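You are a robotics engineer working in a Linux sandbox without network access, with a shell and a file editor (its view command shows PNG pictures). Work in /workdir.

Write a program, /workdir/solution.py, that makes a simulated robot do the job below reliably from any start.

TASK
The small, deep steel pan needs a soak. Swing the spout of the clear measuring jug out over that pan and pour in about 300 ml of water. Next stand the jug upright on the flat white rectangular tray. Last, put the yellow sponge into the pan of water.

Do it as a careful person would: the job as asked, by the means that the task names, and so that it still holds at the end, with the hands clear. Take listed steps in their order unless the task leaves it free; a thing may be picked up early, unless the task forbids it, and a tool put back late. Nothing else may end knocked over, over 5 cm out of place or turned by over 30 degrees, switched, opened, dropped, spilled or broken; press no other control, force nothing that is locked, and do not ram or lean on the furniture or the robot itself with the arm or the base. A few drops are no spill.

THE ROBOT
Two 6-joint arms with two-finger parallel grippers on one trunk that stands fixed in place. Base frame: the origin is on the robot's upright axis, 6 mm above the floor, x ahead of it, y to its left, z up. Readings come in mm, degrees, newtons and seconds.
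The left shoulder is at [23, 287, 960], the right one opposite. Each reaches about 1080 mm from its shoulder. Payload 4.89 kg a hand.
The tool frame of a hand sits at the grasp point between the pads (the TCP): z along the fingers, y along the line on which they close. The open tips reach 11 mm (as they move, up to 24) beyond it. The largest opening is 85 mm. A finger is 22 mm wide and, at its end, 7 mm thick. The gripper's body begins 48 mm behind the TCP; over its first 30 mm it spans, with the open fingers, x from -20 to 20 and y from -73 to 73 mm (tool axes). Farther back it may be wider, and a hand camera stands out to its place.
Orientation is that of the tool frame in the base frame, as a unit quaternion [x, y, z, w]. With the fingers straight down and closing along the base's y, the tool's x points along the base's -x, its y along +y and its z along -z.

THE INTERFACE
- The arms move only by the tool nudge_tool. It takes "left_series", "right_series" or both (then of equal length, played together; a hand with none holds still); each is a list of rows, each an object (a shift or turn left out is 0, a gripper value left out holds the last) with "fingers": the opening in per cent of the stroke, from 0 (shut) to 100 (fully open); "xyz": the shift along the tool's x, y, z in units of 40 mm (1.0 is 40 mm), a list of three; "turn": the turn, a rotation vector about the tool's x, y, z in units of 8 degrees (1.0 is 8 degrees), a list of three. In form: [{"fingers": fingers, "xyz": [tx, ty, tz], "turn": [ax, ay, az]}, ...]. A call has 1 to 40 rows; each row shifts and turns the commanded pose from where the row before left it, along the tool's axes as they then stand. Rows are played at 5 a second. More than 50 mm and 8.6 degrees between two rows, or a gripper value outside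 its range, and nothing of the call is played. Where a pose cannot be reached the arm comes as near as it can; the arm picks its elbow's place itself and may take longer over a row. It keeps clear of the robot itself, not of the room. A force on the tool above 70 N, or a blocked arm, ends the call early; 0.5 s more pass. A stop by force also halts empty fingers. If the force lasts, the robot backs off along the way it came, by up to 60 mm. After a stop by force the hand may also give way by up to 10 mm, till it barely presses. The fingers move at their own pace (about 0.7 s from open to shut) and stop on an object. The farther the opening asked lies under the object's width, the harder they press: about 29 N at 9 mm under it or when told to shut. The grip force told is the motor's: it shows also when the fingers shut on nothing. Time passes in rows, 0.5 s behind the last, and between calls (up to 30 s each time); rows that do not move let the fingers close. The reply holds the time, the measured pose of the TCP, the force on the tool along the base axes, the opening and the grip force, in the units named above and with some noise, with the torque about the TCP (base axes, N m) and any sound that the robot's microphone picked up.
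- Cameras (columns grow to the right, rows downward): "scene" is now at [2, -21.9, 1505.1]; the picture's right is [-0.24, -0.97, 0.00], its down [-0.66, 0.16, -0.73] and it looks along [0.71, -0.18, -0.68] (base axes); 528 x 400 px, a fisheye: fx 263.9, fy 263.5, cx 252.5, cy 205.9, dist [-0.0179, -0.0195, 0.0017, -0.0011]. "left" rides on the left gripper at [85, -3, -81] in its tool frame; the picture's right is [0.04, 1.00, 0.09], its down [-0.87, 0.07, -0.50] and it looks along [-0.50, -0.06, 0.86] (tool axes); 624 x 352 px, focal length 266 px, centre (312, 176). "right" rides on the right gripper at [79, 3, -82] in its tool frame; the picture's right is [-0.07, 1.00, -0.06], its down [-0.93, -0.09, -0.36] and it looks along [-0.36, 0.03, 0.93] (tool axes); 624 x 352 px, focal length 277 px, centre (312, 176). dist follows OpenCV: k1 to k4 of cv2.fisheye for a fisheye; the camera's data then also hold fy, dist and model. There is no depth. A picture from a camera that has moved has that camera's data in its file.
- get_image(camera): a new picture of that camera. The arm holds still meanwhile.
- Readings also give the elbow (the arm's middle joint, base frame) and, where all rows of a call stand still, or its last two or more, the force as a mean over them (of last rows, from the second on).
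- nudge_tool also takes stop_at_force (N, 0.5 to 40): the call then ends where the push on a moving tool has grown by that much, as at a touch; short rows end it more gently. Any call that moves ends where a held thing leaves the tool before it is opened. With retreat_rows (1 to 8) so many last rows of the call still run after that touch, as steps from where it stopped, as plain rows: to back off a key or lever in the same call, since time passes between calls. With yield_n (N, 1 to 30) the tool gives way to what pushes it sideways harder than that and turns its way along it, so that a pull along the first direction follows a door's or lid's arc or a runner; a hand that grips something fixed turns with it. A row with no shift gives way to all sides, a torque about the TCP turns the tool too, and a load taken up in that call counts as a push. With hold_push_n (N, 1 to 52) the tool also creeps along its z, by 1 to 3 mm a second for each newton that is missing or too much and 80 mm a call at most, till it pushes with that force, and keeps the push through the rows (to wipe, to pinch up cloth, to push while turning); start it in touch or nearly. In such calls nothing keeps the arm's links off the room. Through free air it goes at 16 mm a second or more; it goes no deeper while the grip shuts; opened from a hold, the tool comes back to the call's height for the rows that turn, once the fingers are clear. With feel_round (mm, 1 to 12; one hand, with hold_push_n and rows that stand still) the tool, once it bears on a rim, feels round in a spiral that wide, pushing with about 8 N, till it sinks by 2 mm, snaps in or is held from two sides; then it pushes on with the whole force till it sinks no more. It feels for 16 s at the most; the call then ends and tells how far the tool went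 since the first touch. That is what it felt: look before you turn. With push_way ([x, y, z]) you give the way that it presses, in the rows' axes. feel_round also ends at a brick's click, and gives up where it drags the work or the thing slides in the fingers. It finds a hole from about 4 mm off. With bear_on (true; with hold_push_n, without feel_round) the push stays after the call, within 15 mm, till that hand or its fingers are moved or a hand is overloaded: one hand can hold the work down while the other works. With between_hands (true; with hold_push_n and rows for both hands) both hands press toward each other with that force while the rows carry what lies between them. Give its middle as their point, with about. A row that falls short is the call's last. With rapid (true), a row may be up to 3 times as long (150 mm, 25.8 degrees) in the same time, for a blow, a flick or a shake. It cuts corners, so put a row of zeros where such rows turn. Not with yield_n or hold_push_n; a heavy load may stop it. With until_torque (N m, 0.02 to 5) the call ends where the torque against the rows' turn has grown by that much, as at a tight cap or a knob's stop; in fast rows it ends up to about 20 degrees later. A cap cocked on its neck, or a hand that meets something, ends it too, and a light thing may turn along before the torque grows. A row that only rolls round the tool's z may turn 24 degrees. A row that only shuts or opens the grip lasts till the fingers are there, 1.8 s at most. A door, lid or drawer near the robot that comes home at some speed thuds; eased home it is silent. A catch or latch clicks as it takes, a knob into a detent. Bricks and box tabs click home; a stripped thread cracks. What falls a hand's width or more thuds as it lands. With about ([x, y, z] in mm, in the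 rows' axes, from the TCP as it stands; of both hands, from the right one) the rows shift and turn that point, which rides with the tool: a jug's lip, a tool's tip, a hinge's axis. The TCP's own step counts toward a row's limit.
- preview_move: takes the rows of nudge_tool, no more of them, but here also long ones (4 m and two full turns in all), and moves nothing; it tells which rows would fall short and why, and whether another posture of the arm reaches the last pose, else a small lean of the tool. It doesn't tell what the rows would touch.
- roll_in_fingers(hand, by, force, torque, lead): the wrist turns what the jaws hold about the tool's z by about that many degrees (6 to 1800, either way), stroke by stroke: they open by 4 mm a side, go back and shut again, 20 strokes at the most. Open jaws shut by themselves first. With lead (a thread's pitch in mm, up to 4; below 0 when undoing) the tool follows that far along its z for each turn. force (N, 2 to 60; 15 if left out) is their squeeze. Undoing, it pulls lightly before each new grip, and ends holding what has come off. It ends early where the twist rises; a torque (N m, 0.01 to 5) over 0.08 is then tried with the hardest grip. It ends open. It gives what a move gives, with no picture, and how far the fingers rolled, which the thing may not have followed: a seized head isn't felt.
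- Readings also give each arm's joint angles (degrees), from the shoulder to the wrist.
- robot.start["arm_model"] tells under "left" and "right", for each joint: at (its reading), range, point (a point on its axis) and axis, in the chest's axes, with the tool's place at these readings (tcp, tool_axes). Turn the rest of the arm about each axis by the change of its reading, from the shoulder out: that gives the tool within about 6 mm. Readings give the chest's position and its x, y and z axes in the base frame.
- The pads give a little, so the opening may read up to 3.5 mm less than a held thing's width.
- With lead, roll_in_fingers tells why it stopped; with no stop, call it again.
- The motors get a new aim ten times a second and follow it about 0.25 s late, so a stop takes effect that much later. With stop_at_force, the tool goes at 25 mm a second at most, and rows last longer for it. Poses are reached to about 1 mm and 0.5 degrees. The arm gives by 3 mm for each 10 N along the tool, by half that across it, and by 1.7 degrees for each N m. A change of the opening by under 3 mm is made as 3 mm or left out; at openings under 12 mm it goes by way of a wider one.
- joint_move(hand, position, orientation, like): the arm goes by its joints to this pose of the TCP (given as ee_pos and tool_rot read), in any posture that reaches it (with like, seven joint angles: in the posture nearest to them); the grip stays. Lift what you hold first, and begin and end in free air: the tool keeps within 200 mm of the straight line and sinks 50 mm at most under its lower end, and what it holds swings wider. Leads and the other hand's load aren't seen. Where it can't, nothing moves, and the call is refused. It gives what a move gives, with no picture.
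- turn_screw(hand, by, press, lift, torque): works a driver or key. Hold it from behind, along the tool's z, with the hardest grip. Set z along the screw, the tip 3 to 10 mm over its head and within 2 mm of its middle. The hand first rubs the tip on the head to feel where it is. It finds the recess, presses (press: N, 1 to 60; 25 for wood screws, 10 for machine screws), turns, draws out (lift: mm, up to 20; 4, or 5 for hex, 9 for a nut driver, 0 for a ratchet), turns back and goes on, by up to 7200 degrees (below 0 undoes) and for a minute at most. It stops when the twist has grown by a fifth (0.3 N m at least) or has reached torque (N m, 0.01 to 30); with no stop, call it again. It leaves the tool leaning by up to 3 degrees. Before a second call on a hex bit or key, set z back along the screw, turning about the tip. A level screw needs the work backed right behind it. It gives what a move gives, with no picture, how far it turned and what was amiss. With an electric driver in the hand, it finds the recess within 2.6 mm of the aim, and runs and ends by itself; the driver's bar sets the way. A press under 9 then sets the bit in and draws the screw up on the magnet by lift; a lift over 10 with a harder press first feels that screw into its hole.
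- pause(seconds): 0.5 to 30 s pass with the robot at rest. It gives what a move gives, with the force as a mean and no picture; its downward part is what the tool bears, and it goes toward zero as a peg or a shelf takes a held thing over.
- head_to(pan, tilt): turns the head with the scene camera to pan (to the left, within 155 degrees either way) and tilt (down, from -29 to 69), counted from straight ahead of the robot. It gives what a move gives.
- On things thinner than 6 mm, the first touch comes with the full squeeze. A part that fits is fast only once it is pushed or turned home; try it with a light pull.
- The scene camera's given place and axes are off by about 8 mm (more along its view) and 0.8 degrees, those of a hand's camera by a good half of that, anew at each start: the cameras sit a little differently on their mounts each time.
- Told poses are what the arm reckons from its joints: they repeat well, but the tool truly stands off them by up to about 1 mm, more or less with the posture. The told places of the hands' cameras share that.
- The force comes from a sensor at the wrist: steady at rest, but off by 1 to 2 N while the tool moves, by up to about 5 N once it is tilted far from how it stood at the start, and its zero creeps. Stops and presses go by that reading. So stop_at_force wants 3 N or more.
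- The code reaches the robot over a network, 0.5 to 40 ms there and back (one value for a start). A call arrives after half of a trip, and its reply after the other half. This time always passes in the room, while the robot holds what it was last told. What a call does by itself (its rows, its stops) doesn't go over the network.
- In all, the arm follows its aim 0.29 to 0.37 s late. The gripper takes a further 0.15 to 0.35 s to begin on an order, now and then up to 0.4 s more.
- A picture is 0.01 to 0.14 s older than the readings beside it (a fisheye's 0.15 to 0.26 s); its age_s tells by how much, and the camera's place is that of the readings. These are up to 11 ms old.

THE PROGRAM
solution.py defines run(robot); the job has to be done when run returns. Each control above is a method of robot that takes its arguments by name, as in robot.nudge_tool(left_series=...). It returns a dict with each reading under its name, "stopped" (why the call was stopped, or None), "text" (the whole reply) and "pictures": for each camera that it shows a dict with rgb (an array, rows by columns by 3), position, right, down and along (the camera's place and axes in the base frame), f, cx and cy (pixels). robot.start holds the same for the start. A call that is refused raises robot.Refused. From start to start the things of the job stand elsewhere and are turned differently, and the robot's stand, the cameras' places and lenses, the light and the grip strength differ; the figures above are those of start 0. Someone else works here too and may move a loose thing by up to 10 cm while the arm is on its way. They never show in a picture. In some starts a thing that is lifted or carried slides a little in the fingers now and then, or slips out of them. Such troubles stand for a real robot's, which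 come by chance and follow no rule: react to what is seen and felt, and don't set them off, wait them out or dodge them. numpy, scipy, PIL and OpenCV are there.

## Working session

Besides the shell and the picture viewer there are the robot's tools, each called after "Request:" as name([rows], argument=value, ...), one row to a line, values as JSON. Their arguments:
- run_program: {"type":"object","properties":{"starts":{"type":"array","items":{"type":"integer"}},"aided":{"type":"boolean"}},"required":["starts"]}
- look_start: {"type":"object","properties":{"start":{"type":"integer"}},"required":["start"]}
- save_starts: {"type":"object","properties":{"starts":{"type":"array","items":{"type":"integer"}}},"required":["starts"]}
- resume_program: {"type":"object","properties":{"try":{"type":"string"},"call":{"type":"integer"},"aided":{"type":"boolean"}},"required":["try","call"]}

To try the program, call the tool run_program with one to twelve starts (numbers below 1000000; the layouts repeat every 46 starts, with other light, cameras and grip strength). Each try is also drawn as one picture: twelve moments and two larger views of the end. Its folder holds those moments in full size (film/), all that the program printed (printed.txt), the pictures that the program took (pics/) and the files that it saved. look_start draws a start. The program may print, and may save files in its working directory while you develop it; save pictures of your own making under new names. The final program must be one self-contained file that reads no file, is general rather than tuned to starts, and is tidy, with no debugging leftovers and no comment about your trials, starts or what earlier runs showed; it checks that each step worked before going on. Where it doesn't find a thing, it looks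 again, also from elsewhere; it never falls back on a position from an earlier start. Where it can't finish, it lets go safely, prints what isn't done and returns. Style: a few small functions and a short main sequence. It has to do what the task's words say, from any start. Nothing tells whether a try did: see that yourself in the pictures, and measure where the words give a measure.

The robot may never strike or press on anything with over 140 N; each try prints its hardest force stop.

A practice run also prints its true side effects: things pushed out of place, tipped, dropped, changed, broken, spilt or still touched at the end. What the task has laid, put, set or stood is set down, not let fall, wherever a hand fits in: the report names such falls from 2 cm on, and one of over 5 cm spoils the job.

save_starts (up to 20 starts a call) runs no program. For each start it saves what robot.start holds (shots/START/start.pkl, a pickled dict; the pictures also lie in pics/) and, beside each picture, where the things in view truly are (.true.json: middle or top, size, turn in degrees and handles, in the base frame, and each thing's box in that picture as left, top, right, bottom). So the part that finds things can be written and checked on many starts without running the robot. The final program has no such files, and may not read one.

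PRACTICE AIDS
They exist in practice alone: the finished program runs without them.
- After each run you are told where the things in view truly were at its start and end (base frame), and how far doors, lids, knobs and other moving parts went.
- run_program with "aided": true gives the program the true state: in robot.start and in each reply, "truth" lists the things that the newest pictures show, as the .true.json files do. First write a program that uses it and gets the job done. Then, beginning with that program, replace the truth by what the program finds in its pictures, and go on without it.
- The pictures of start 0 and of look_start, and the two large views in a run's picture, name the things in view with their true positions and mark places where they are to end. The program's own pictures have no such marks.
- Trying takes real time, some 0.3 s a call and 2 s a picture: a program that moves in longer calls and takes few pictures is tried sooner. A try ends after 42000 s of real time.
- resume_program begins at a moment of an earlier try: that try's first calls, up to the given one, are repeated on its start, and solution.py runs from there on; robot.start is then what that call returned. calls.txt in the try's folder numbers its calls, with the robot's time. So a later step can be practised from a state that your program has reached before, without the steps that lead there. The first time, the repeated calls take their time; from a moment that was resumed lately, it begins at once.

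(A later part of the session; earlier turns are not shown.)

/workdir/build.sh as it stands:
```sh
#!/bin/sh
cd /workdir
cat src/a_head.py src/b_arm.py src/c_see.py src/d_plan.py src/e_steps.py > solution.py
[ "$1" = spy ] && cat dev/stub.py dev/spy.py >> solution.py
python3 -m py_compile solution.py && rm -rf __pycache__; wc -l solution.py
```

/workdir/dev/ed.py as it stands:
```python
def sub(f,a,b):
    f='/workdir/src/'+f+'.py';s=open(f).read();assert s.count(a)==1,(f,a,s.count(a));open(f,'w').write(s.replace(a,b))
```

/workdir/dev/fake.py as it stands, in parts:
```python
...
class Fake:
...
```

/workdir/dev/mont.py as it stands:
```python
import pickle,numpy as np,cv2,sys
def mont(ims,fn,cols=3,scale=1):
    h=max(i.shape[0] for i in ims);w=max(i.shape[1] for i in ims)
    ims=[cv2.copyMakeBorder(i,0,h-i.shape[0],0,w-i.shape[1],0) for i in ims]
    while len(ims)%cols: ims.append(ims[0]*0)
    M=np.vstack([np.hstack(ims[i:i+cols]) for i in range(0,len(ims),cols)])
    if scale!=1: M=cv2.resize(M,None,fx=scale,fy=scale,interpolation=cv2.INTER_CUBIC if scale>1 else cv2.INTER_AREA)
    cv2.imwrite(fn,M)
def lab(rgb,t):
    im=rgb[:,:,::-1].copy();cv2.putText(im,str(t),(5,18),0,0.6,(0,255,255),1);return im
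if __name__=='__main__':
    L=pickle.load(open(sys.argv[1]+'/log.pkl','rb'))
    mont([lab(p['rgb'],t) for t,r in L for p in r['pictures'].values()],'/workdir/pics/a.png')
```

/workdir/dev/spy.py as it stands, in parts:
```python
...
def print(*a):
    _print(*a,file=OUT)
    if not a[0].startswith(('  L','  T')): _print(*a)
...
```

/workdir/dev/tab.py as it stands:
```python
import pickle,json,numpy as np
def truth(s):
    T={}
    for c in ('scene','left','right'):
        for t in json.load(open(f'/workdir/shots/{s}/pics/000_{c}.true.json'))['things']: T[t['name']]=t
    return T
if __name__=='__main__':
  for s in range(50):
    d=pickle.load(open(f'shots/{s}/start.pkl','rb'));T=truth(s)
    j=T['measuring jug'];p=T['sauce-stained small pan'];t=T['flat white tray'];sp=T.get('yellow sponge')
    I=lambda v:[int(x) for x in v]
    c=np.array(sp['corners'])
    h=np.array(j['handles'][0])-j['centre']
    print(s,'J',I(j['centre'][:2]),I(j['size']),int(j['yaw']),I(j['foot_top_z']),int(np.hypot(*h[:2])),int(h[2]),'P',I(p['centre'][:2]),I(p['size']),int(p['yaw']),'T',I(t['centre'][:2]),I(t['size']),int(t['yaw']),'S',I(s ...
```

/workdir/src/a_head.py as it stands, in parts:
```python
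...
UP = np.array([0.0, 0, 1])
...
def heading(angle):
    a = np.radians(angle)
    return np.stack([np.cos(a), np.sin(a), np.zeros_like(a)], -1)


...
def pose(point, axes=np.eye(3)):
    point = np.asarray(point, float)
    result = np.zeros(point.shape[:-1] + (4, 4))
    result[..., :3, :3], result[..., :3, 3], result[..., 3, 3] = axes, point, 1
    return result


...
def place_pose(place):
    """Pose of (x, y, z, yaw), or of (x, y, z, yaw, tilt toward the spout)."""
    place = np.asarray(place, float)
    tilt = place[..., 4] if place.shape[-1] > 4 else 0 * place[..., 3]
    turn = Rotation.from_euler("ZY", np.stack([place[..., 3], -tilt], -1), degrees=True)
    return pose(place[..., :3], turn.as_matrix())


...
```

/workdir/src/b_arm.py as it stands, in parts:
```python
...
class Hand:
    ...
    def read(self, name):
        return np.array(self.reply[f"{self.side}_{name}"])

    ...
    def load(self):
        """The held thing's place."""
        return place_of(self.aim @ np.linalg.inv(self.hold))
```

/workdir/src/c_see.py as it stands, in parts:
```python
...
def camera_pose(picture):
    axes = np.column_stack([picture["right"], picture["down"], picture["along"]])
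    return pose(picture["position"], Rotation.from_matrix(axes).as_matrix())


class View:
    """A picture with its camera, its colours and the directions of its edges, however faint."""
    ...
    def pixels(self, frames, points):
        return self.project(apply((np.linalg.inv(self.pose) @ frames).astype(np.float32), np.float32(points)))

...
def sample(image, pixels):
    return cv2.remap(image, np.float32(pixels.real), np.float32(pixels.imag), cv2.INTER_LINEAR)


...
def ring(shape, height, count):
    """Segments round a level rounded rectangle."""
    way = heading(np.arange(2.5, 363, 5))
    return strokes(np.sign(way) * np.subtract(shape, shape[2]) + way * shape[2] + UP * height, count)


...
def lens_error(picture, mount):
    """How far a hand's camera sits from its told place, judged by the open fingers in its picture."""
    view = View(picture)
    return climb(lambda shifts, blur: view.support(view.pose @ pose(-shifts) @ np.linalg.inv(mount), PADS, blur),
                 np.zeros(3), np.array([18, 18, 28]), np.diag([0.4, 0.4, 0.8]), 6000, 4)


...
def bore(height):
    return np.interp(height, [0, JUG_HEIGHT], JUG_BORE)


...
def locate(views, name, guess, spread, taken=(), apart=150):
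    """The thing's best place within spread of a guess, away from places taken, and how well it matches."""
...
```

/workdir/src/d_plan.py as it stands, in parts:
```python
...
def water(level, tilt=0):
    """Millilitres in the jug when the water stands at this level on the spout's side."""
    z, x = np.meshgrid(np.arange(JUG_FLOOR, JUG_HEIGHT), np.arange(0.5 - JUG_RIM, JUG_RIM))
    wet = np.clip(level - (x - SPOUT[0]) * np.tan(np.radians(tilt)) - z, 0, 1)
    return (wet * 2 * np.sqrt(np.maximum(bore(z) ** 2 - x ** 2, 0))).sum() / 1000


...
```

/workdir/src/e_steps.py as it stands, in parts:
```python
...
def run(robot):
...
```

View /workdir/pics/a.png

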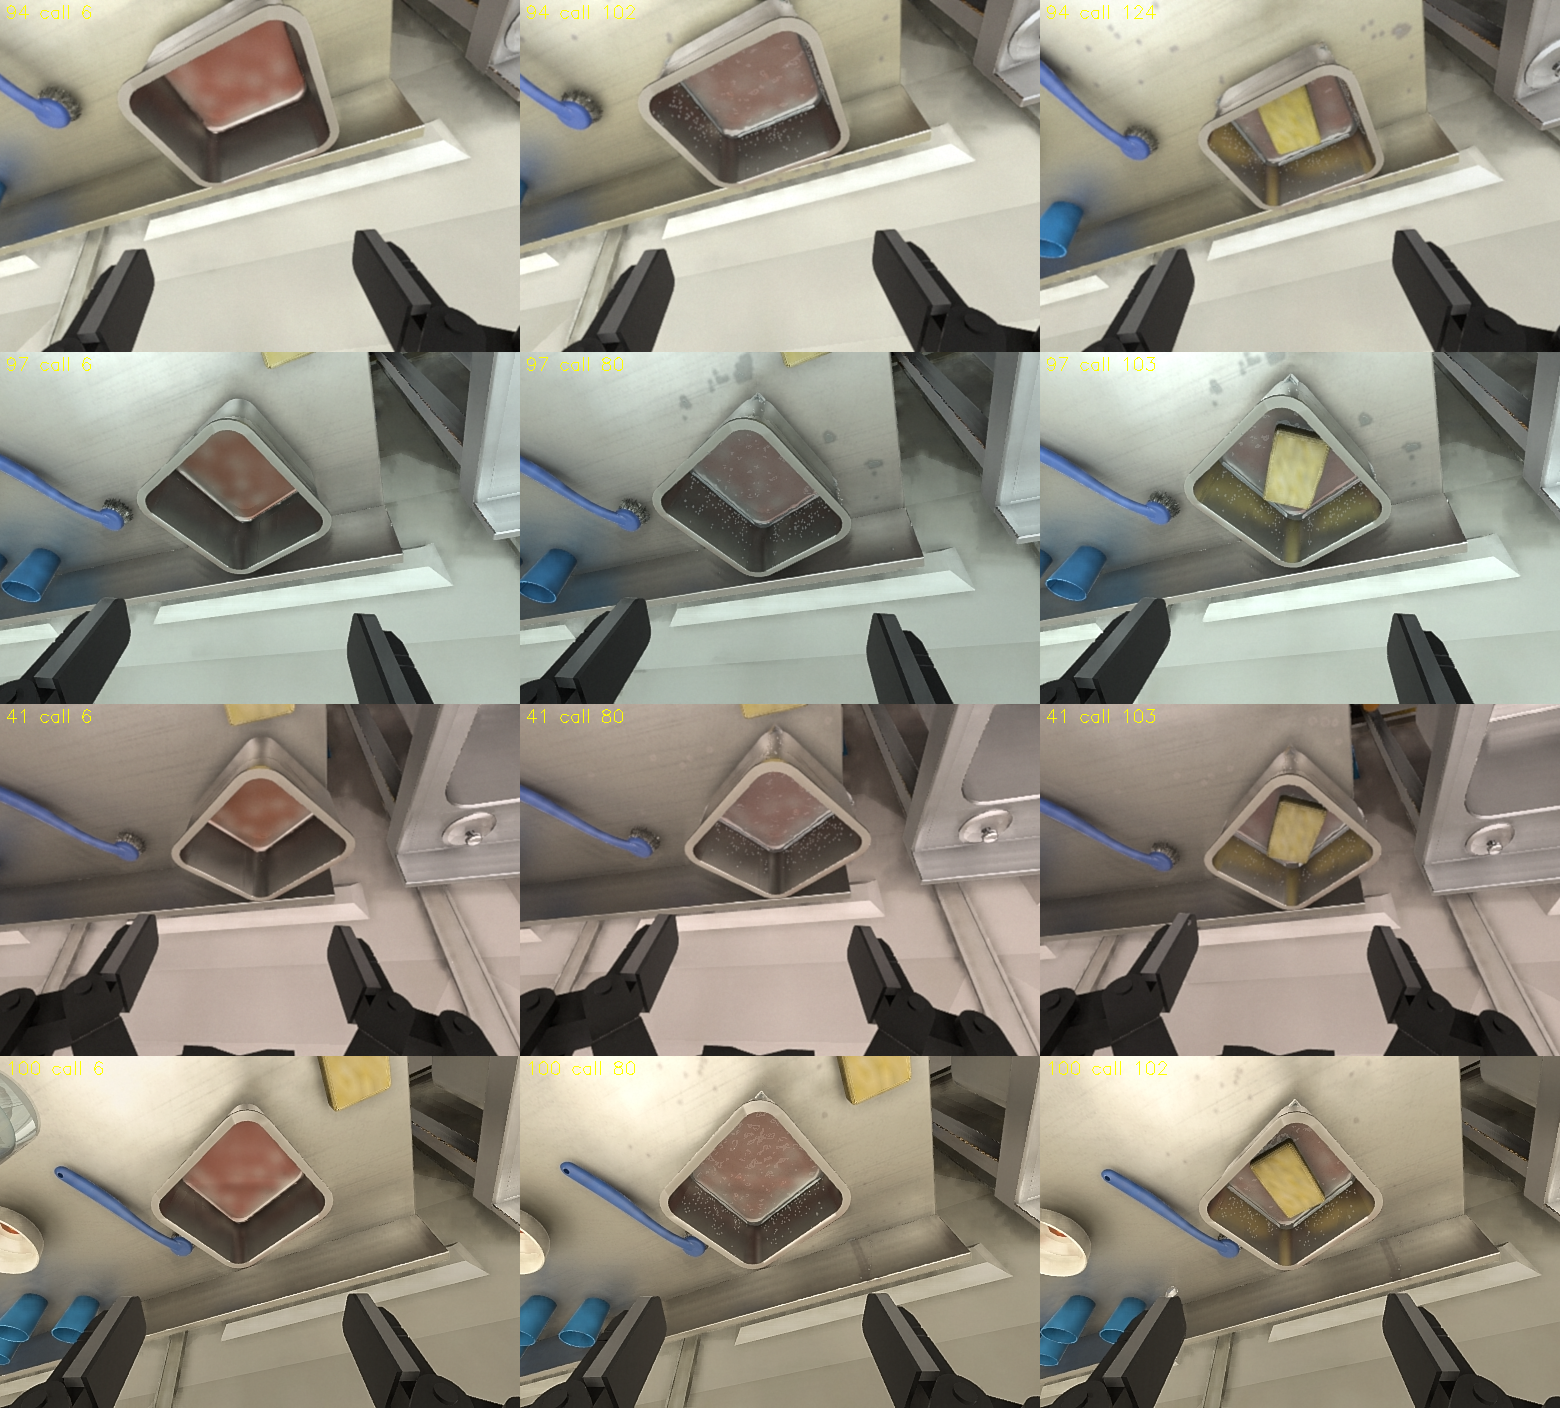

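```bash
cd /workdir/dev; python3 - <<'E'
import pickle,glob
from mont import *
ims=[]
for r in (94,97,41,100):
    L=pickle.load(open(f'../runs/017_start{r}/log.pkl','rb'))
    P=[(x['n'],list(x['pictures'].values())[0]) for t,x in L if t=='find:pan'][::2]
    ims+=[lab(p['rgb'][:,60:580].copy(),f'{r} call {n}') for n,p in P]
mont(ims,'/workdir/pics/a.png',3,1.0)
E
```

```text
(no output)
```

View /workdir/pics/a.png

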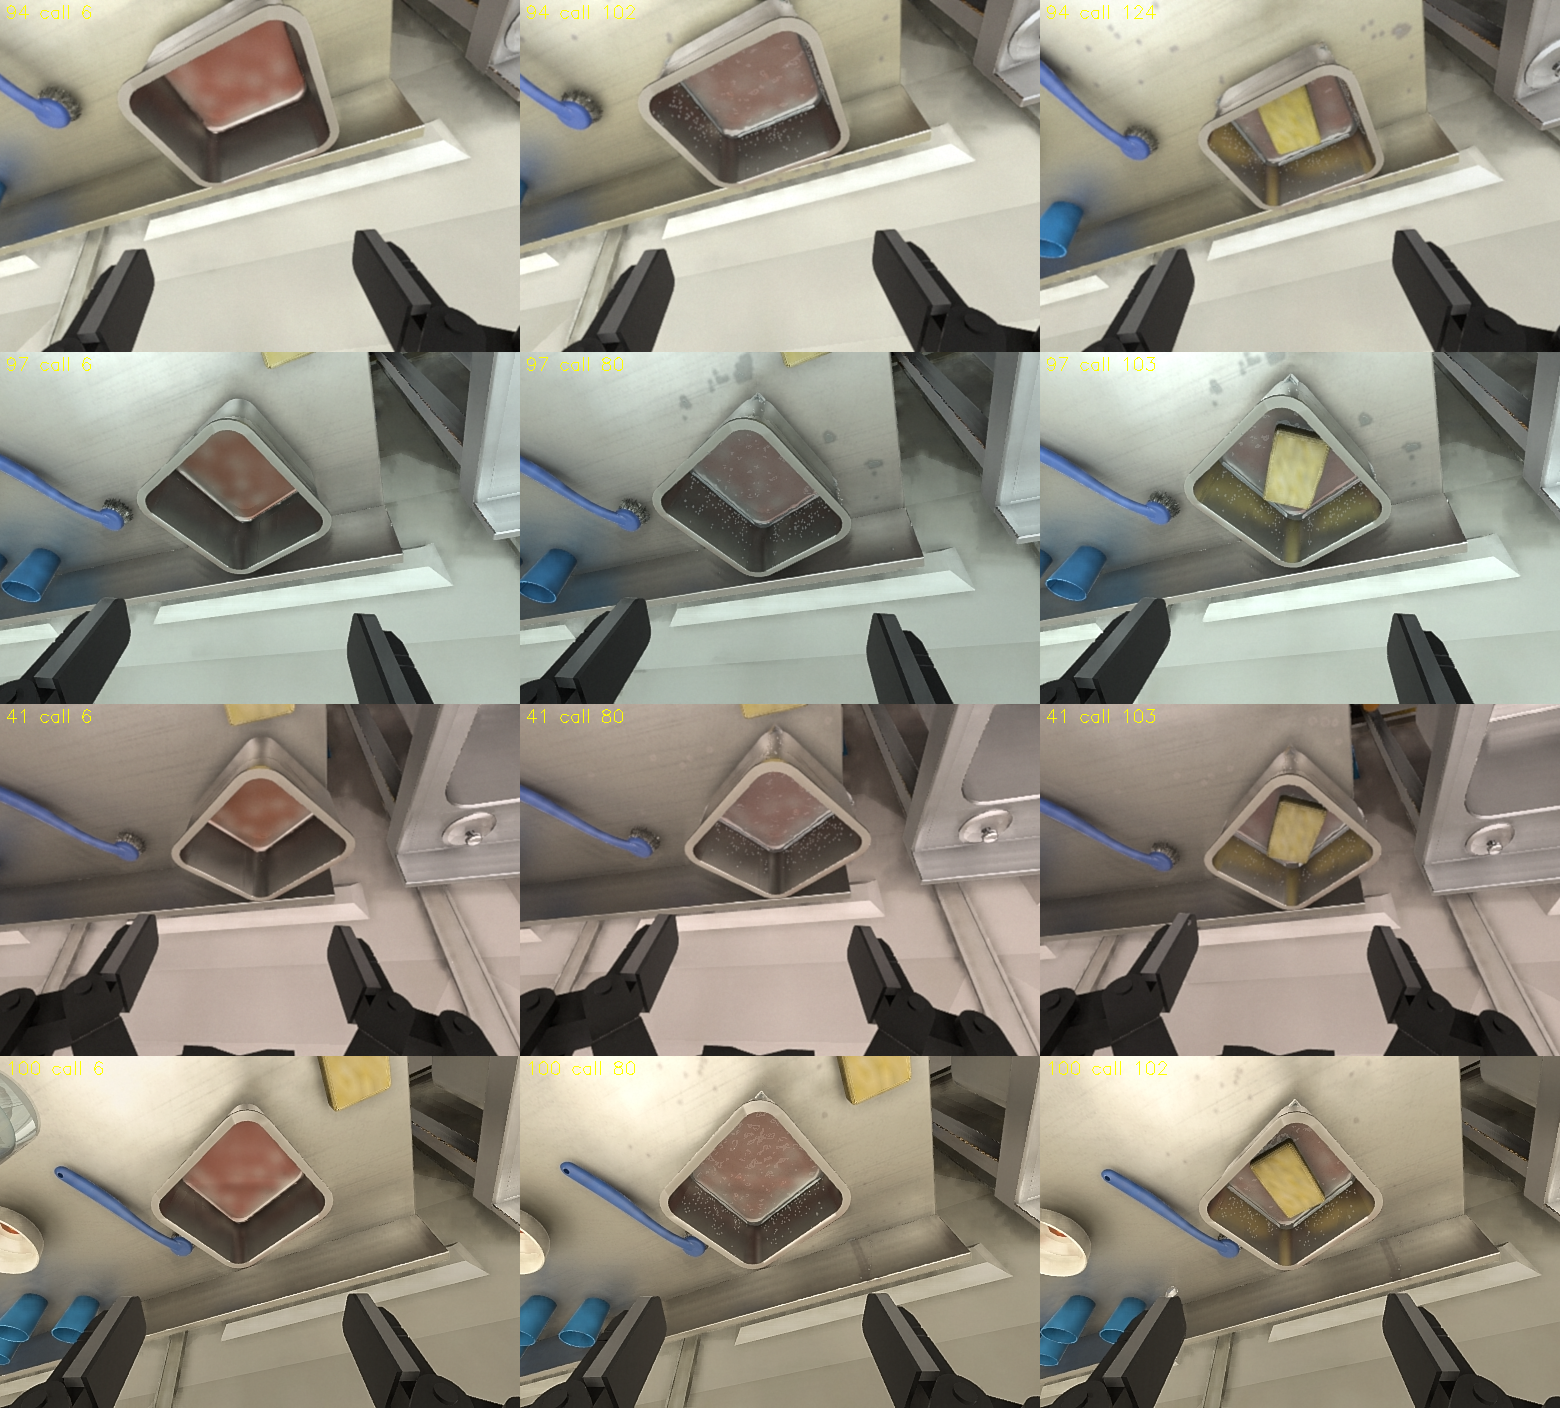

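```bash
cd /workdir/dev; cat > spots.py <<'E'
import pickle,glob,sys
from mont import *
ims=[]
for r in sys.argv[1:]:
    L=pickle.load(open(f'../runs/{r}/log.pkl','rb'))
    n,p=[(x['n'],list(x['pictures'].values())[0]) for t,x in L if t=='find:pan'][-1]
    ims+=[lab(p['rgb'][:260,60:580].copy(),f'{r}')]
mont(ims,'/workdir/pics/a.png',3,1.0)
E
python3 spots.py 009_start42 016_start42 016_start33 016_start45 016_start41 016_start1 016_start31 016_start0 016_start23
```

```text
(no output)
```

View /workdir/pics/a.png

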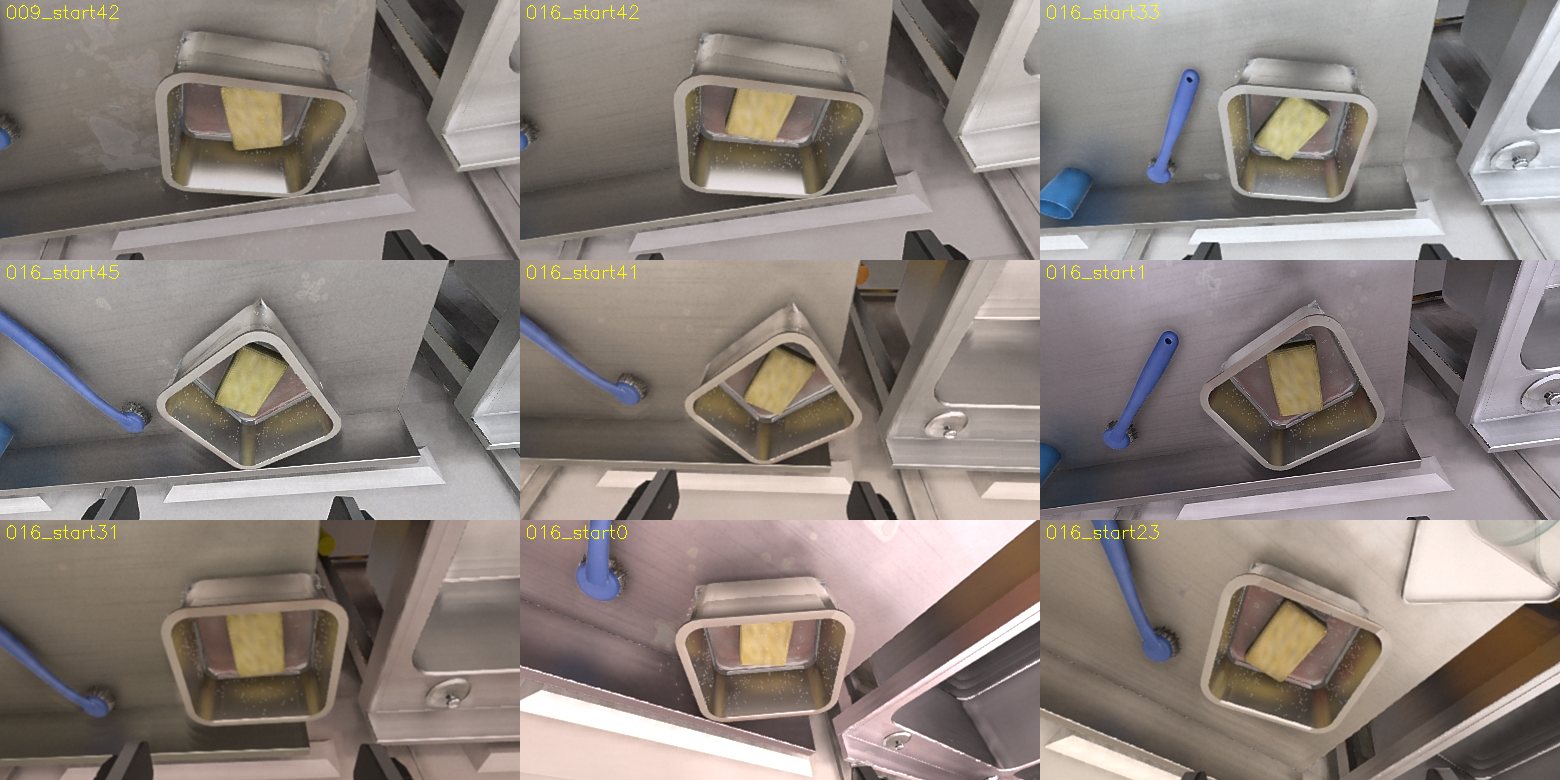

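```bash
cd /workdir/dev; python3 - <<'E'
from ed import sub
sub('a_head','(49.4, 57), 6     #','(48.6, 56.2), 6   #')
sub('c_see','bore(axis[..., 2]) + 1.2','bore(axis[..., 2]) + 2')
sub('c_see','(bore(level) - 0.3)','(bore(level) + 0.5)')
E
cd ..; sh build.sh
```

```text
996 solution.py
```

Request:
run_program(starts=[105,107,108,109,110,111,112,113,114,117,118,119])

```text
start 105: the program ran to its end; ended at 247 s after 106 calls; force stops 0; side effects: none; picture: runs/018_start105/film.png
truly, at the start (base frame, mm): measuring jug middle [320.0, -576.0, 959.0], turned -164.0 degrees; sauce-stained small pan middle [842.0, -569.0, 937.0], turned -43.0 degrees; flat white tray middle [552.0, -448.0, 893.0], turned 63.0 degrees; yellow sponge middle [771.0, -385.0, 904.0]
truly, at the end (base frame, mm): measuring jug middle [571.0, -450.0, 963.0], turned 46.0 degrees; sauce-stained small pan middle [842.0, -569.0, 937.0], turned -43.0 degrees; flat white tray middle [552.0, -448.0, 893.0], turned 63.0 degrees; yellow sponge middle [843.0, -570.0, 908.0]
Done.

start 107: the program ran to its end; ended at 319 s after 127 calls; force stops 0; side effects: none; picture: runs/018_start107/film.png
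truly, at the start (base frame, mm): measuring jug middle [681.0, -216.0, 958.0], turned -7.0 degrees; sauce-stained small pan middle [851.0, 42.0, 936.0], turned 20.0 degrees; flat white tray middle [599.0, 92.0, 892.0], turned -163.0 degrees; yellow sponge middle [779.0, 215.0, 903.0]
truly, at the end (base frame, mm): measuring jug middle [601.0, 78.0, 962.0], turned -108.0 degrees; sauce-stained small pan middle [851.0, 42.0, 936.0], turned 20.0 degrees; flat white tray middle [599.0, 92.0, 892.0], turned -163.0 degrees; yellow sponge middle [848.0, 41.0, 907.0]
Done.

start 108: the program ran to its end; ended at 261 s after 107 calls; force stops 0; side effects: none; picture: runs/018_start108/film.png
truly, at the start (base frame, mm): measuring jug middle [584.0, -353.0, 957.0], turned -145.0 degrees; sauce-stained small pan middle [974.0, -77.0, 934.0], turned -68.0 degrees; flat white tray middle [648.0, -131.0, 890.0], turned 90.0 degrees; yellow sponge middle [826.0, 108.0, 902.0]; dirty crew mug middle [576.0, -532.0, 927.0], turned 176.0 degrees
truly, at the end (base frame, mm): measuring jug middle [648.0, -144.0, 961.0], turned -122.0 degrees; sauce-stained small pan middle [974.0, -77.0, 934.0], turned -68.0 degrees; flat white tray middle [648.0, -131.0, 890.0], turned 90.0 degrees; yellow sponge middle [975.0, -71.0, 906.0]
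Done.

start 109: the program ran to its end; ended at 252 s after 105 calls; force stops 0; side effects: none; picture: runs/018_start109/film.png
truly, at the start (base frame, mm): measuring jug middle [532.0, -227.0, 948.0], turned -134.0 degrees; sauce-stained small pan middle [949.0, 37.0, 925.0], turned 133.0 degrees; flat white tray middle [567.0, 44.0, 881.0], turned 85.0 degrees; yellow sponge middle [777.0, 201.0, 893.0]; dirty crew mug middle [596.0, -413.0, 918.0], turned 164.0 degrees
truly, at the end (base frame, mm): measuring jug middle [567.0, 32.0, 952.0], turned -106.0 degrees; sauce-stained small pan middle [949.0, 37.0, 925.0], turned 133.0 degrees; flat white tray middle [567.0, 44.0, 881.0], turned 85.0 degrees; yellow sponge middle [947.0, 41.0, 897.0]
Done.

start 110: the program ran to its end; ended at 261 s after 106 calls; force stops 0; side effects: none; picture: runs/018_start110/film.png
truly, at the start (base frame, mm): measuring jug middle [513.0, -299.0, 945.0], turned 43.0 degrees; sauce-stained small pan middle [990.0, -72.0, 922.0], turned 153.0 degrees; flat white tray middle [587.0, -20.0, 878.0], turned -14.0 degrees; yellow sponge middle [822.0, 41.0, 890.0]
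truly, at the end (base frame, mm): measuring jug middle [590.0, -8.0, 949.0], turned 107.0 degrees; sauce-stained small pan middle [990.0, -72.0, 922.0], turned 153.0 degrees; flat white tray middle [587.0, -20.0, 878.0], turned -14.0 degrees; yellow sponge middle [985.0, -70.0, 894.0]
Done.

start 111: the program ran to its end; ended at 244 s after 105 calls; force stops 0; side effects: none; picture: runs/018_start111/film.png
truly, at the start (base frame, mm): measuring jug middle [572.0, -401.0, 955.0], turned 98.0 degrees; sauce-stained small pan middle [916.0, -114.0, 933.0], turned -59.0 degrees; flat white tray middle [568.0, -51.0, 889.0], turned -134.0 degrees; yellow sponge middle [819.0, 61.0, 900.0]; dirty crew mug middle [561.0, -587.0, 925.0], turned -134.0 degrees; dirty crew mug middle [445.0, -674.0, 925.0], turned 139.0 degrees; dirty soup bowl middle [805.0, -543.0, 911.0], turned -55.0 degrees
truly, at the end (base frame, mm): measuring jug middle [574.0, -39.0, 959.0], turned 96.0 degrees; sauce-stained small pan middle [916.0, -114.0, 933.0], turned -59.0 degrees; flat white tray middle [568.0, -51.0, 889.0], turned -134.0 degrees; yellow sponge middle [918.0, -112.0, 904.0]
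Done.

start 112: the program ran to its end; ended at 314 s after 127 calls; force stops 0; side effects: none; picture: runs/018_start112/film.png
truly, at the start (base frame, mm): measuring jug middle [613.0, -290.0, 958.0], turned -75.0 degrees; sauce-stained small pan middle [958.0, 199.0, 936.0], turned -49.0 degrees; flat white tray middle [569.0, 102.0, 892.0], turned -165.0 degrees; yellow sponge middle [773.0, 224.0, 903.0]
truly, at the end (base frame, mm): measuring jug middle [569.0, 90.0, 962.0], turned -96.0 degrees; sauce-stained small pan middle [958.0, 199.0, 936.0], turned -49.0 degrees; flat white tray middle [569.0, 102.0, 892.0], turned -165.0 degrees; yellow sponge middle [953.0, 206.0, 907.0]
Done.

start 113: the program ran to its end; ended at 255 s after 106 calls; force stops 0; side effects: none; picture: runs/018_start113/film.png
truly, at the start (base frame, mm): measuring jug middle [515.0, -291.0, 958.0], turned -123.0 degrees; sauce-stained small pan middle [969.0, 7.0, 936.0], turned 15.0 degrees; flat white tray middle [558.0, 91.0, 892.0], turned -2.0 degrees; yellow sponge middle [784.0, 183.0, 904.0]; dirty crew mug middle [511.0, -472.0, 929.0], turned 161.0 degrees
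truly, at the end (base frame, mm): measuring jug middle [564.0, 77.0, 962.0], turned -111.0 degrees; sauce-stained small pan middle [969.0, 7.0, 936.0], turned 15.0 degrees; flat white tray middle [558.0, 91.0, 892.0], turned -2.0 degrees; yellow sponge middle [960.0, 12.0, 908.0]
Done.

start 114: the program ran to its end; ended at 262 s after 106 calls; force stops 0; side effects: none; picture: runs/018_start114/film.png
truly, at the start (base frame, mm): measuring jug middle [648.0, -156.0, 945.0], turned 175.0 degrees; sauce-stained small pan middle [996.0, 51.0, 922.0], turned 0.0 degrees; flat white tray middle [580.0, 100.0, 878.0], turned 4.0 degrees; yellow sponge middle [797.0, 182.0, 890.0]
truly, at the end (base frame, mm): measuring jug middle [581.0, 86.0, 949.0], turned -107.0 degrees; sauce-stained small pan middle [996.0, 51.0, 922.0], turned 0.0 degrees; flat white tray middle [580.0, 100.0, 878.0], turned 4.0 degrees; yellow sponge middle [994.0, 48.0, 894.0]
Done.

start 117: the program ran to its end; ended at 254 s after 106 calls; force stops 0; side effects: none; picture: runs/018_start117/film.png
truly, at the start (base frame, mm): measuring jug middle [534.0, -223.0, 946.0], turned 141.0 degrees; sauce-stained small pan middle [903.0, -49.0, 923.0], turned -179.0 degrees; flat white tray middle [652.0, 25.0, 879.0], turned 84.0 degrees; yellow sponge middle [821.0, 150.0, 891.0]
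truly, at the end (base frame, mm): measuring jug middle [657.0, 12.0, 950.0], turned -111.0 degrees; sauce-stained small pan middle [903.0, -49.0, 923.0], turned -179.0 degrees; flat white tray middle [652.0, 25.0, 879.0], turned 84.0 degrees; yellow sponge middle [902.0, -49.0, 895.0]
Done.

start 118: the program ran to its end; ended at 242 s after 105 calls; force stops 0; side effects: none; picture: runs/018_start118/film.png
truly, at the start (base frame, mm): measuring jug middle [590.0, -167.0, 956.0], turned 153.0 degrees; sauce-stained small pan middle [882.0, 89.0, 934.0], turned 88.0 degrees; flat white tray middle [600.0, 86.0, 890.0], turned 0.0 degrees; yellow sponge middle [779.0, 283.0, 902.0]
truly, at the end (base frame, mm): measuring jug middle [605.0, 72.0, 960.0], turned -111.0 degrees; sauce-stained small pan middle [882.0, 89.0, 934.0], turned 88.0 degrees; flat white tray middle [600.0, 86.0, 890.0], turned 0.0 degrees; yellow sponge middle [880.0, 90.0, 906.0]
Done.

start 119: the program ran to its end; ended at 334 s after 128 calls; force stops 0; side effects: none; picture: runs/018_start119/film.png
truly, at the start (base frame, mm): measuring jug middle [617.0, -298.0, 961.0], turned 9.0 degrees; sauce-stained small pan middle [1021.0, 167.0, 938.0], turned -59.0 degrees; flat white tray middle [637.0, 117.0, 894.0], turned 102.0 degrees; yellow sponge middle [842.0, 189.0, 906.0]
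truly, at the end (base frame, mm): measuring jug middle [632.0, 101.0, 965.0], turned -107.0 degrees; sauce-stained small pan middle [1021.0, 167.0, 938.0], turned -59.0 degrees; flat white tray middle [637.0, 117.0, 894.0], turned 102.0 degrees; yellow sponge middle [1022.0, 169.0, 910.0]
Done.
```

```bash
cd /workdir; cp solution.py dev/solution_018.py; ls runs/018_start105/pics | tr '\n' ' '; cat runs/018_start105/pics/$(ls runs/018_start105/pics | grep json | sed -n 6p); grep -c . runs/018_start105/calls.txt
```

```text
000_left.json 000_left.png 000_right.json 000_right.png 000_scene.json 000_scene.png 005_scene.json 005_scene.png 008_right.json 008_right.png 010_right.json 010_right.png 013_right.json 013_right.png 015_right.json 015_right.png 018_right.json 018_right.png 020_right.json 020_right.png 023_right.json 023_right.png 026_right.json 026_right.png 035_scene.json 035_scene.png 049_scene.json 049_scene.png 065_scene.json 065_scene.png 081_scene.json 081_scene.png 083_scene.json 083_scene.png 093_right.json 093_right.png 095_right.json 095_right.png 099_scene.json 099_scene.png 102_right.json 102_right.png 104_right.json 104_right.png 106_right.json 106_right.png 108_right.json 108_right.png 111_right.json 111_right.png 113_right.json 113_right.png 121_right.json 121_right.png 127_right.json 127_right.png 129_right.json 129_right.png {"position": [672.5, -593.9, 1267.4], "right": [-0.0778, 0.9964, 0.0324], "down": [0.8072, 0.0439, 0.5886], "along": [0.5852, 0.0719, -0.8077], "f": 258.7, "cx": 312.0, "cy": 176.0, "age_s": 0.038}106
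```

```bash
cd /workdir/dev; cat > amount.py <<'E'
import sys,glob,json
for f in ('a_head','b_arm','c_see','d_plan'): exec(open(f'/workdir/src/{f}.py').read())
from mont import *
ims=[]
for r in sys.argv[1:]:
    calls=[l.split()[-1] for l in open(r+'/calls.txt')];files=sorted(glob.glob(r+'/pics/*.png'))[3:]
    idx=[i for i,c in enumerate(calls) if c=='get_image'];ps=[i for i,c in enumerate(calls) if c=='pause']
    H=[(i,f) for i,f in zip(idx,files) if 'scene' not in f]
    def load(f):
        p={k:np.array(v) if isinstance(v,list) else v for k,v in json.load(open(f[:-3]+'json')).items()};p['rgb']=cv2.imread(f)[...,::-1].copy();return p
    lv=[];row=[]
    for fs,g in (([f for i,f in H if i<ps[0]][-4:-2],65),([f for i,f in H if i>ps[-1]][:2],33)):
        V=[View(load(f)) for f in fs];t=(V[1].pose@[0,-36,300,1])[:3]-UP*100
        p,s=locate(V[::-1],'jug',np.array([*t,0,g]),[30,30,18,180,23]);lv.append(p[4])
        c=V[1].pixels(place_pose(p[:4])[None],ring([bore(p[4])]*3,p[4],12)[:,0])[0];im=np.pad(V[1].picture['rgb'],((100,100),(100,100),(0,0)))
        for q in c: cv2.circle(im,(int(q.real+100.5),int(q.imag+100.5)),1,(255,0,0),-1)
        x,y=int(c.real.mean())+100,int(c.imag.mean())+110;row.append(im[y-85:y+85,x-80:x+80])
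    row.append(cv2.resize(load(files[-1])['rgb'][20:280,182:442],(170,170)))
    ml=round(water(lv[0])-water(lv[1]));print(r.split('_')[-1],np.round(lv,1),ml,flush=True);ims.append(lab(np.hstack(row),f"{r.split('_')[-1]} {ml} ml"))
mont(ims,'/workdir/pics/a.png',3,1.05)
E
python3 amount.py ../runs/018_*
```

```text
start105 [58.  17.2] 328
start107 [53.9 13.8] 320
start108 [67.8 29. ] 318
start109 [58.8 19. ] 320
start110 [65.3 25.4] 326
start111 [58.4 15.5] 343
start112 [59.2 19.3] 321
start113 [61.6 22.5] 317
start114 [53.2 12.9] 320
start117 [59.5 22.2] 301
start118 [61.7 23.3] 311
start119 [67.7 27. ] 334
```

View /workdir/pics/a.png

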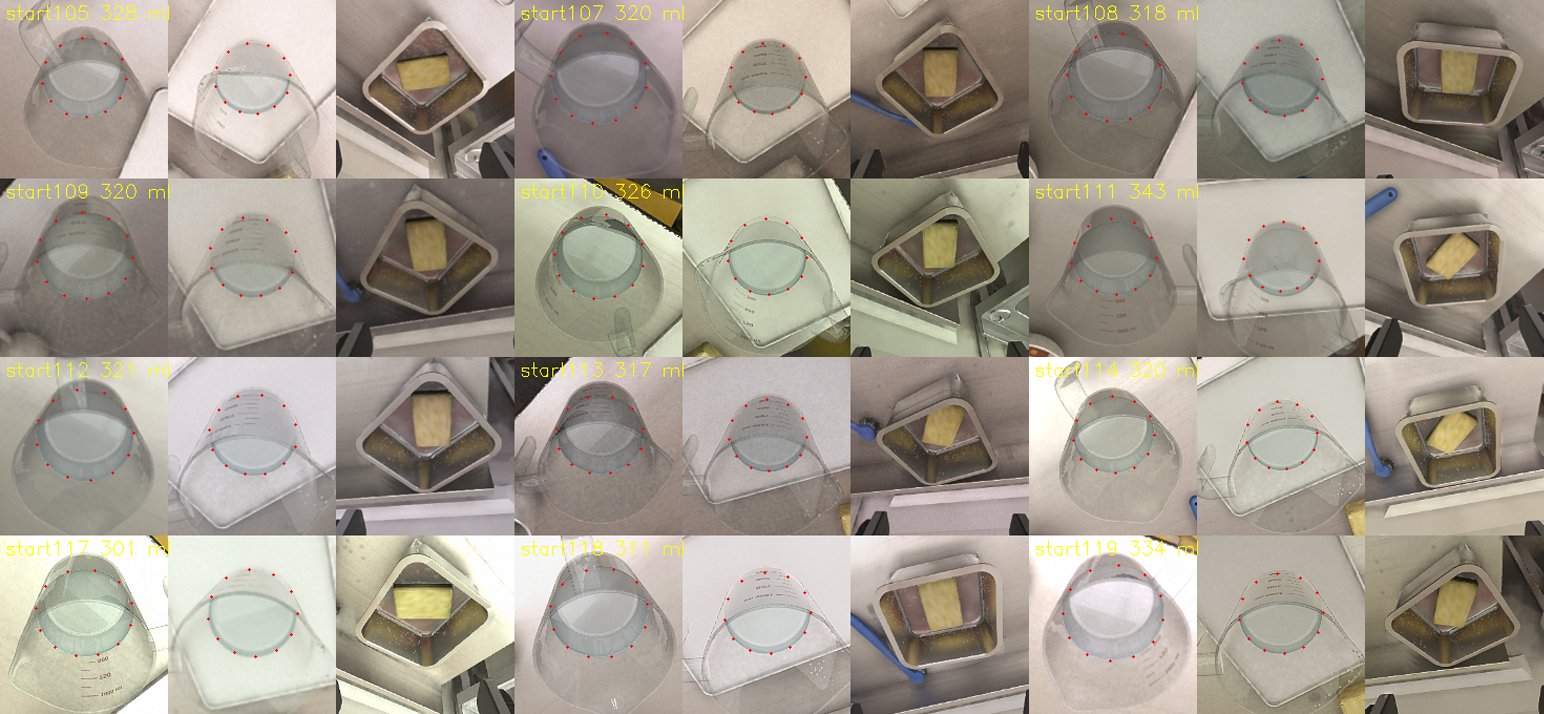

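```bash
cd /workdir/dev; cat > t24.py <<'E'
import sys,pickle,time,glob
for f in ('a_head','b_arm','c_see','d_plan'): exec(open(f'/workdir/src/{f}.py').read())
from mont import *
ims=[]
for r in ('016_start23','016_start1','017_start97','017_start100','017_start99','016_start0'):
    L=pickle.load(open(f'../runs/{r}/log.pkl','rb'))
    xs=[x for t,x in L if t=='look_again:jug'];(c,p),=xs[0]['pictures'].items();sh=lens_error(p,np.linalg.inv(xs[0]['tool'][c])@camera_pose(p))[0]
    x=xs[1];p=x['pictures'][c];v=View(p,sh);J=x['T']['jug']
    a,z=np.meshgrid(np.arange(0,360,.5),np.arange(150,-5,-.4));P=heading(a)*(bore(z)+2)[...,None]+UP*z[...,None]
    px=v.pixels(place_pose(J)[None],P.reshape(-1,3))[0].reshape(a.shape);im=sample(p['rgb'],px).astype(float);m=np.median(im[im.sum(-1)>0],0);im=np.clip((im-m)*2.5+140,0,255).astype(np.uint8)
    hs=np.arange(6,145.);vol=[water(h) for h in hs]
    for ml in range(100,1001,100):
        y=int((150-np.interp(ml,vol,hs))/.4)
        for X in (100,250,460,610): cv2.line(im,(X,y),(X+14,y),(0,255,0),1)
        cv2.putText(im,str(ml),(0,y+4),0,.4,(0,255,0))
    cv2.line(im,(0,12),(720,12),(0,0,255),1);ims.append(lab(im,r))
mont(ims,'/workdir/pics/a.png',2,1.0)
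E
python3 t24.py
```

```text
(no output)
```

View /workdir/pics/a.png

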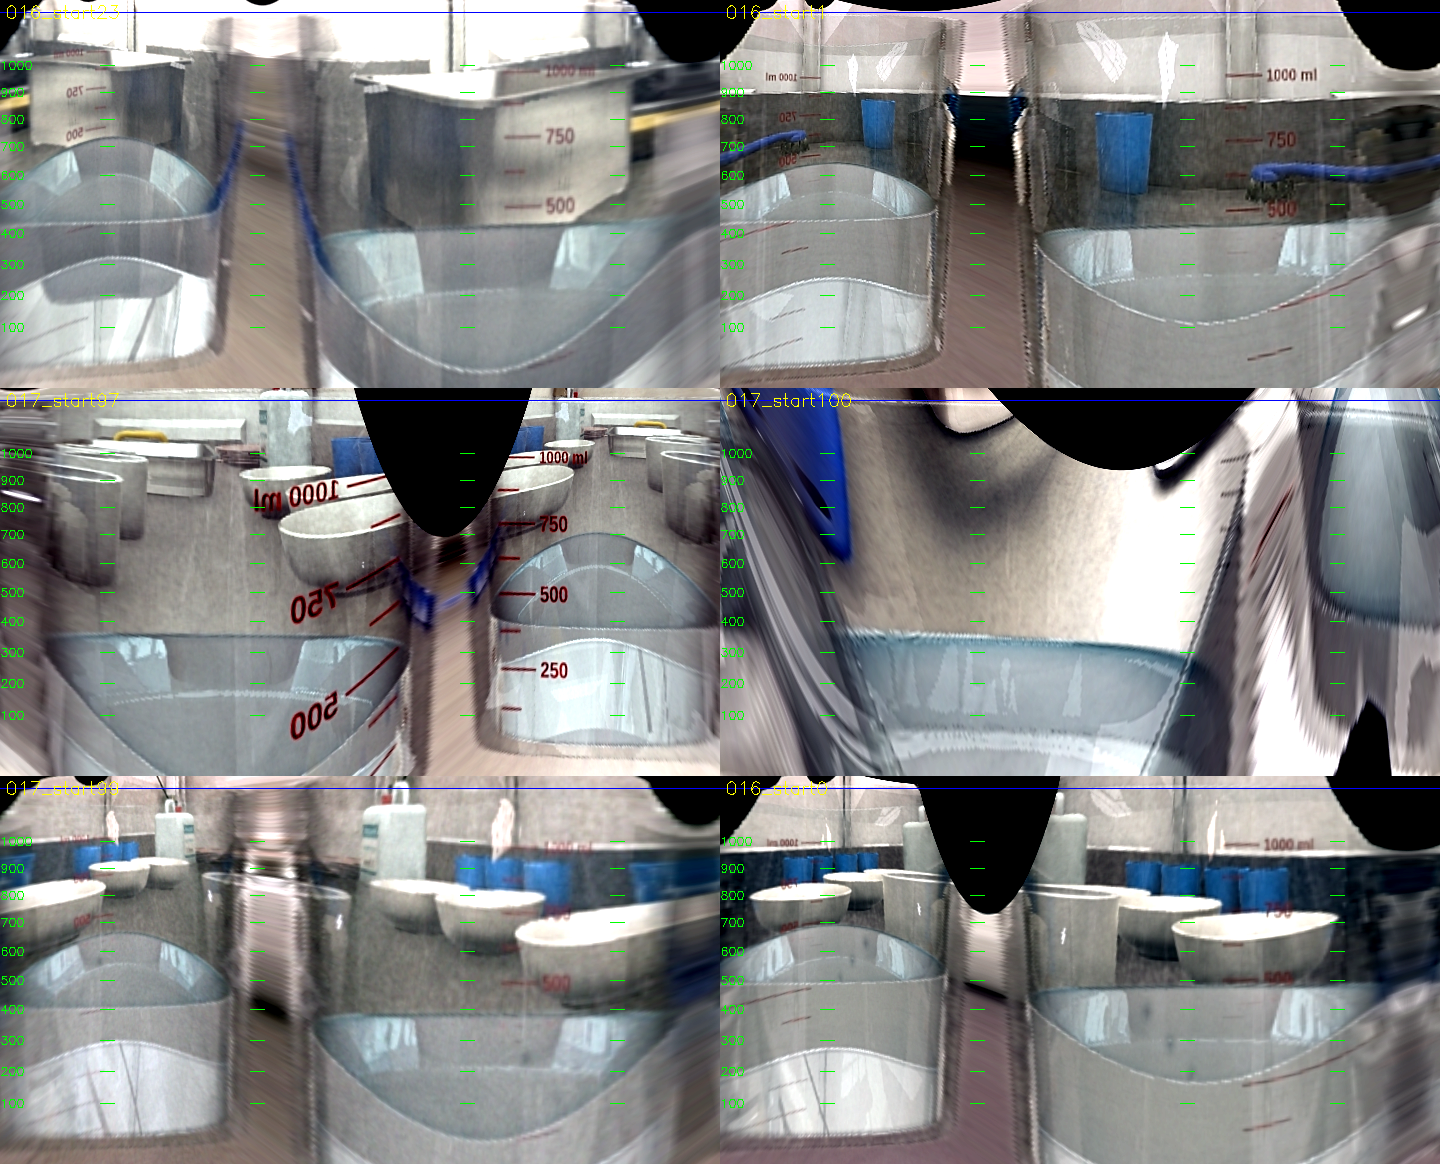

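```bash
cd /workdir/dev; python3 - <<'E'
from ed import sub
sub('a_head','(48.6, 56.2), 6   #','(49.3, 56.9), 6   #')
sub('c_see','bore(axis[..., 2]) + 2','bore(axis[..., 2]) + 1.3')
sub('c_see','(bore(level) + 0.5)','bore(level)')
sub('e_steps','25, 30 ','25, 35 ')
E
cat > t25.py <<'E'
import sys,pickle,time,glob
for f in ('a_head','b_arm','c_see','d_plan'): exec(open(f'/workdir/src/{f}.py').read())
for r in sorted(glob.glob('../runs/01[67]_*')):
    L=pickle.load(open(r+'/log.pkl','rb'));xs=[x for t,x in L if t=='find:pan'][-4:];o=[]
    for x in xs:
        (c,p),=x['pictures'].items();o.append(round(float(locate([View(p)],'sponge',x['T']['pan']+[0,0,8,0],[35,35,8,90])[1]),2))
    print(r[-12:],o,flush=True)
E
cat > rnd.py <<'E'
import fake
from fake import *
import io,contextlib
_ps=fake.plan_sponge;S=[]
def ps(*a):
    p=_ps(*a);S.append(p and round(p.score));return p
fake.plan_sponge=ps
out={}
for k in range(int(sys.argv[1]),int(sys.argv[2])):
    g=np.random.default_rng(k);R=fake.R=Fake(k%46);T=R.T;S.clear()
    for _ in range(200):
        N={n:v.copy() for n,v in T.items()}
        for n,d,a in (('jug',45,180),('pan',22,180),('tray',30,180),('sponge',15,10)): N[n][:2]+=g.uniform(-d,d,2);N[n][3]+=g.uniform(-a,a)
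        D=lambda a,b:np.linalg.norm(N[a][:2]-N[b][:2]);m=N['sponge'][:3]-190*heading(N['sponge'][3])-620*heading(N['sponge'][3]+90)
        if D('jug','tray')>220 and D('pan','sponge')>145 and D('pan','tray')>230 and np.linalg.norm((m-N['jug'][:3])[:2])>165: break
    R.T=N;J=N['jug'].copy()
    if len(sys.argv)>3: fake.soak_sponge=lambda b:None
    b=io.StringIO()
    with contextlib.redirect_stdout(b): run(R)
    out[k]=R.rows
    if b.getvalue()!='Done.\n' or (S and S[0]<-22): print(k,k%46,J,N['pan'],N['tray'],S,set(b.getvalue().split('\n')),flush=True)
pickle.dump(out,open(f'/tmp/rows{sys.argv[1]}.pkl','wb'));print('end',len(out))
E
(python3 t25.py > /tmp/a.txt; timeout 400 python3 rnd.py 0 184 nosponge >> /tmp/a.txt 2>&1) & timeout 500 python3 rnd.py 200 246 > /tmp/b.txt 2>&1; wait; cat /tmp/a.txt /tmp/b.txt
```

```text
s/016_start0 [0.0, 0.0, 0.47, 0.46]
s/016_start1 [0.03, 0.03, 0.86, 0.8]
/016_start14 [0.01, 0.0, 0.84, 0.78]
/016_start23 [0.0, 0.0, 0.85, 0.86]
/016_start24 [0.01, 0.01, 0.74, 0.75]
/016_start31 [0.09, 0.1, 0.84, 0.76]
/016_start33 [0.04, 0.03, 0.79, 0.76]
/016_start35 [0.02, 0.0, 0.64, 0.55]
/016_start41 [0.05, 0.04, 0.85, 0.84]
/016_start42 [0.05, 0.04, 0.54, 0.57]
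/016_start45 [0.01, 0.01, 0.8, 0.81]
s/016_start9 [0.0, 0.02, 0.69, 0.78]
017_start100 [0.0, 0.0, 0.91, 0.88]
017_start102 [0.0, 0.0, 0.67, 0.66]
017_start103 [0.01, 0.02, 0.82, 0.82]
017_start104 [0.08, 0.09, 0.76, 0.71]
/017_start24 [0.01, 0.02, 0.51, 0.55]
/017_start41 [0.04, 0.04, 0.84, 0.83]
/017_start94 [0.01, 0.0, 0.73, 0.61]
/017_start95 [0.01, 0.01, 0.91, 0.85]
/017_start96 [0.0, 0.0, 0.84, 0.78]
/017_start97 [0.0, 0.0, 0.83, 0.88]
/017_start98 [0.0, 0.0, 0.91, 0.89]
/017_start99 [0.0, 0.0, 0.8, 0.72]
Traceback (most recent call last):
  File "/workdir/dev/rnd.py", line 19, in <module>
    with contextlib.redirect_stdout(b): run(R)
                                        ~~~^^^
  File "<string>", line 273, in run
  File "<string>", line 262, in succeeds
  File "<string>", line 196, in pour_water
  File "<string>", line 146, in jug_in_hand
  File "<string>", line 69, in find_crockery
TypeError: locate() takes from 4 to 5 positional arguments but 6 were given
Traceback (most recent call last):
  File "/workdir/dev/rnd.py", line 19, in <module>
    with contextlib.redirect_stdout(b): run(R)
                                        ~~~^^^
  File "<string>", line 273, in run
  File "<string>", line 262, in succeeds
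  File "<string>", line 196, in pour_water
  File "<string>", line 146, in jug_in_hand
  File "<string>", line 69, in find_crockery
TypeError: locate() takes from 4 to 5 positional arguments but 6 were given
```

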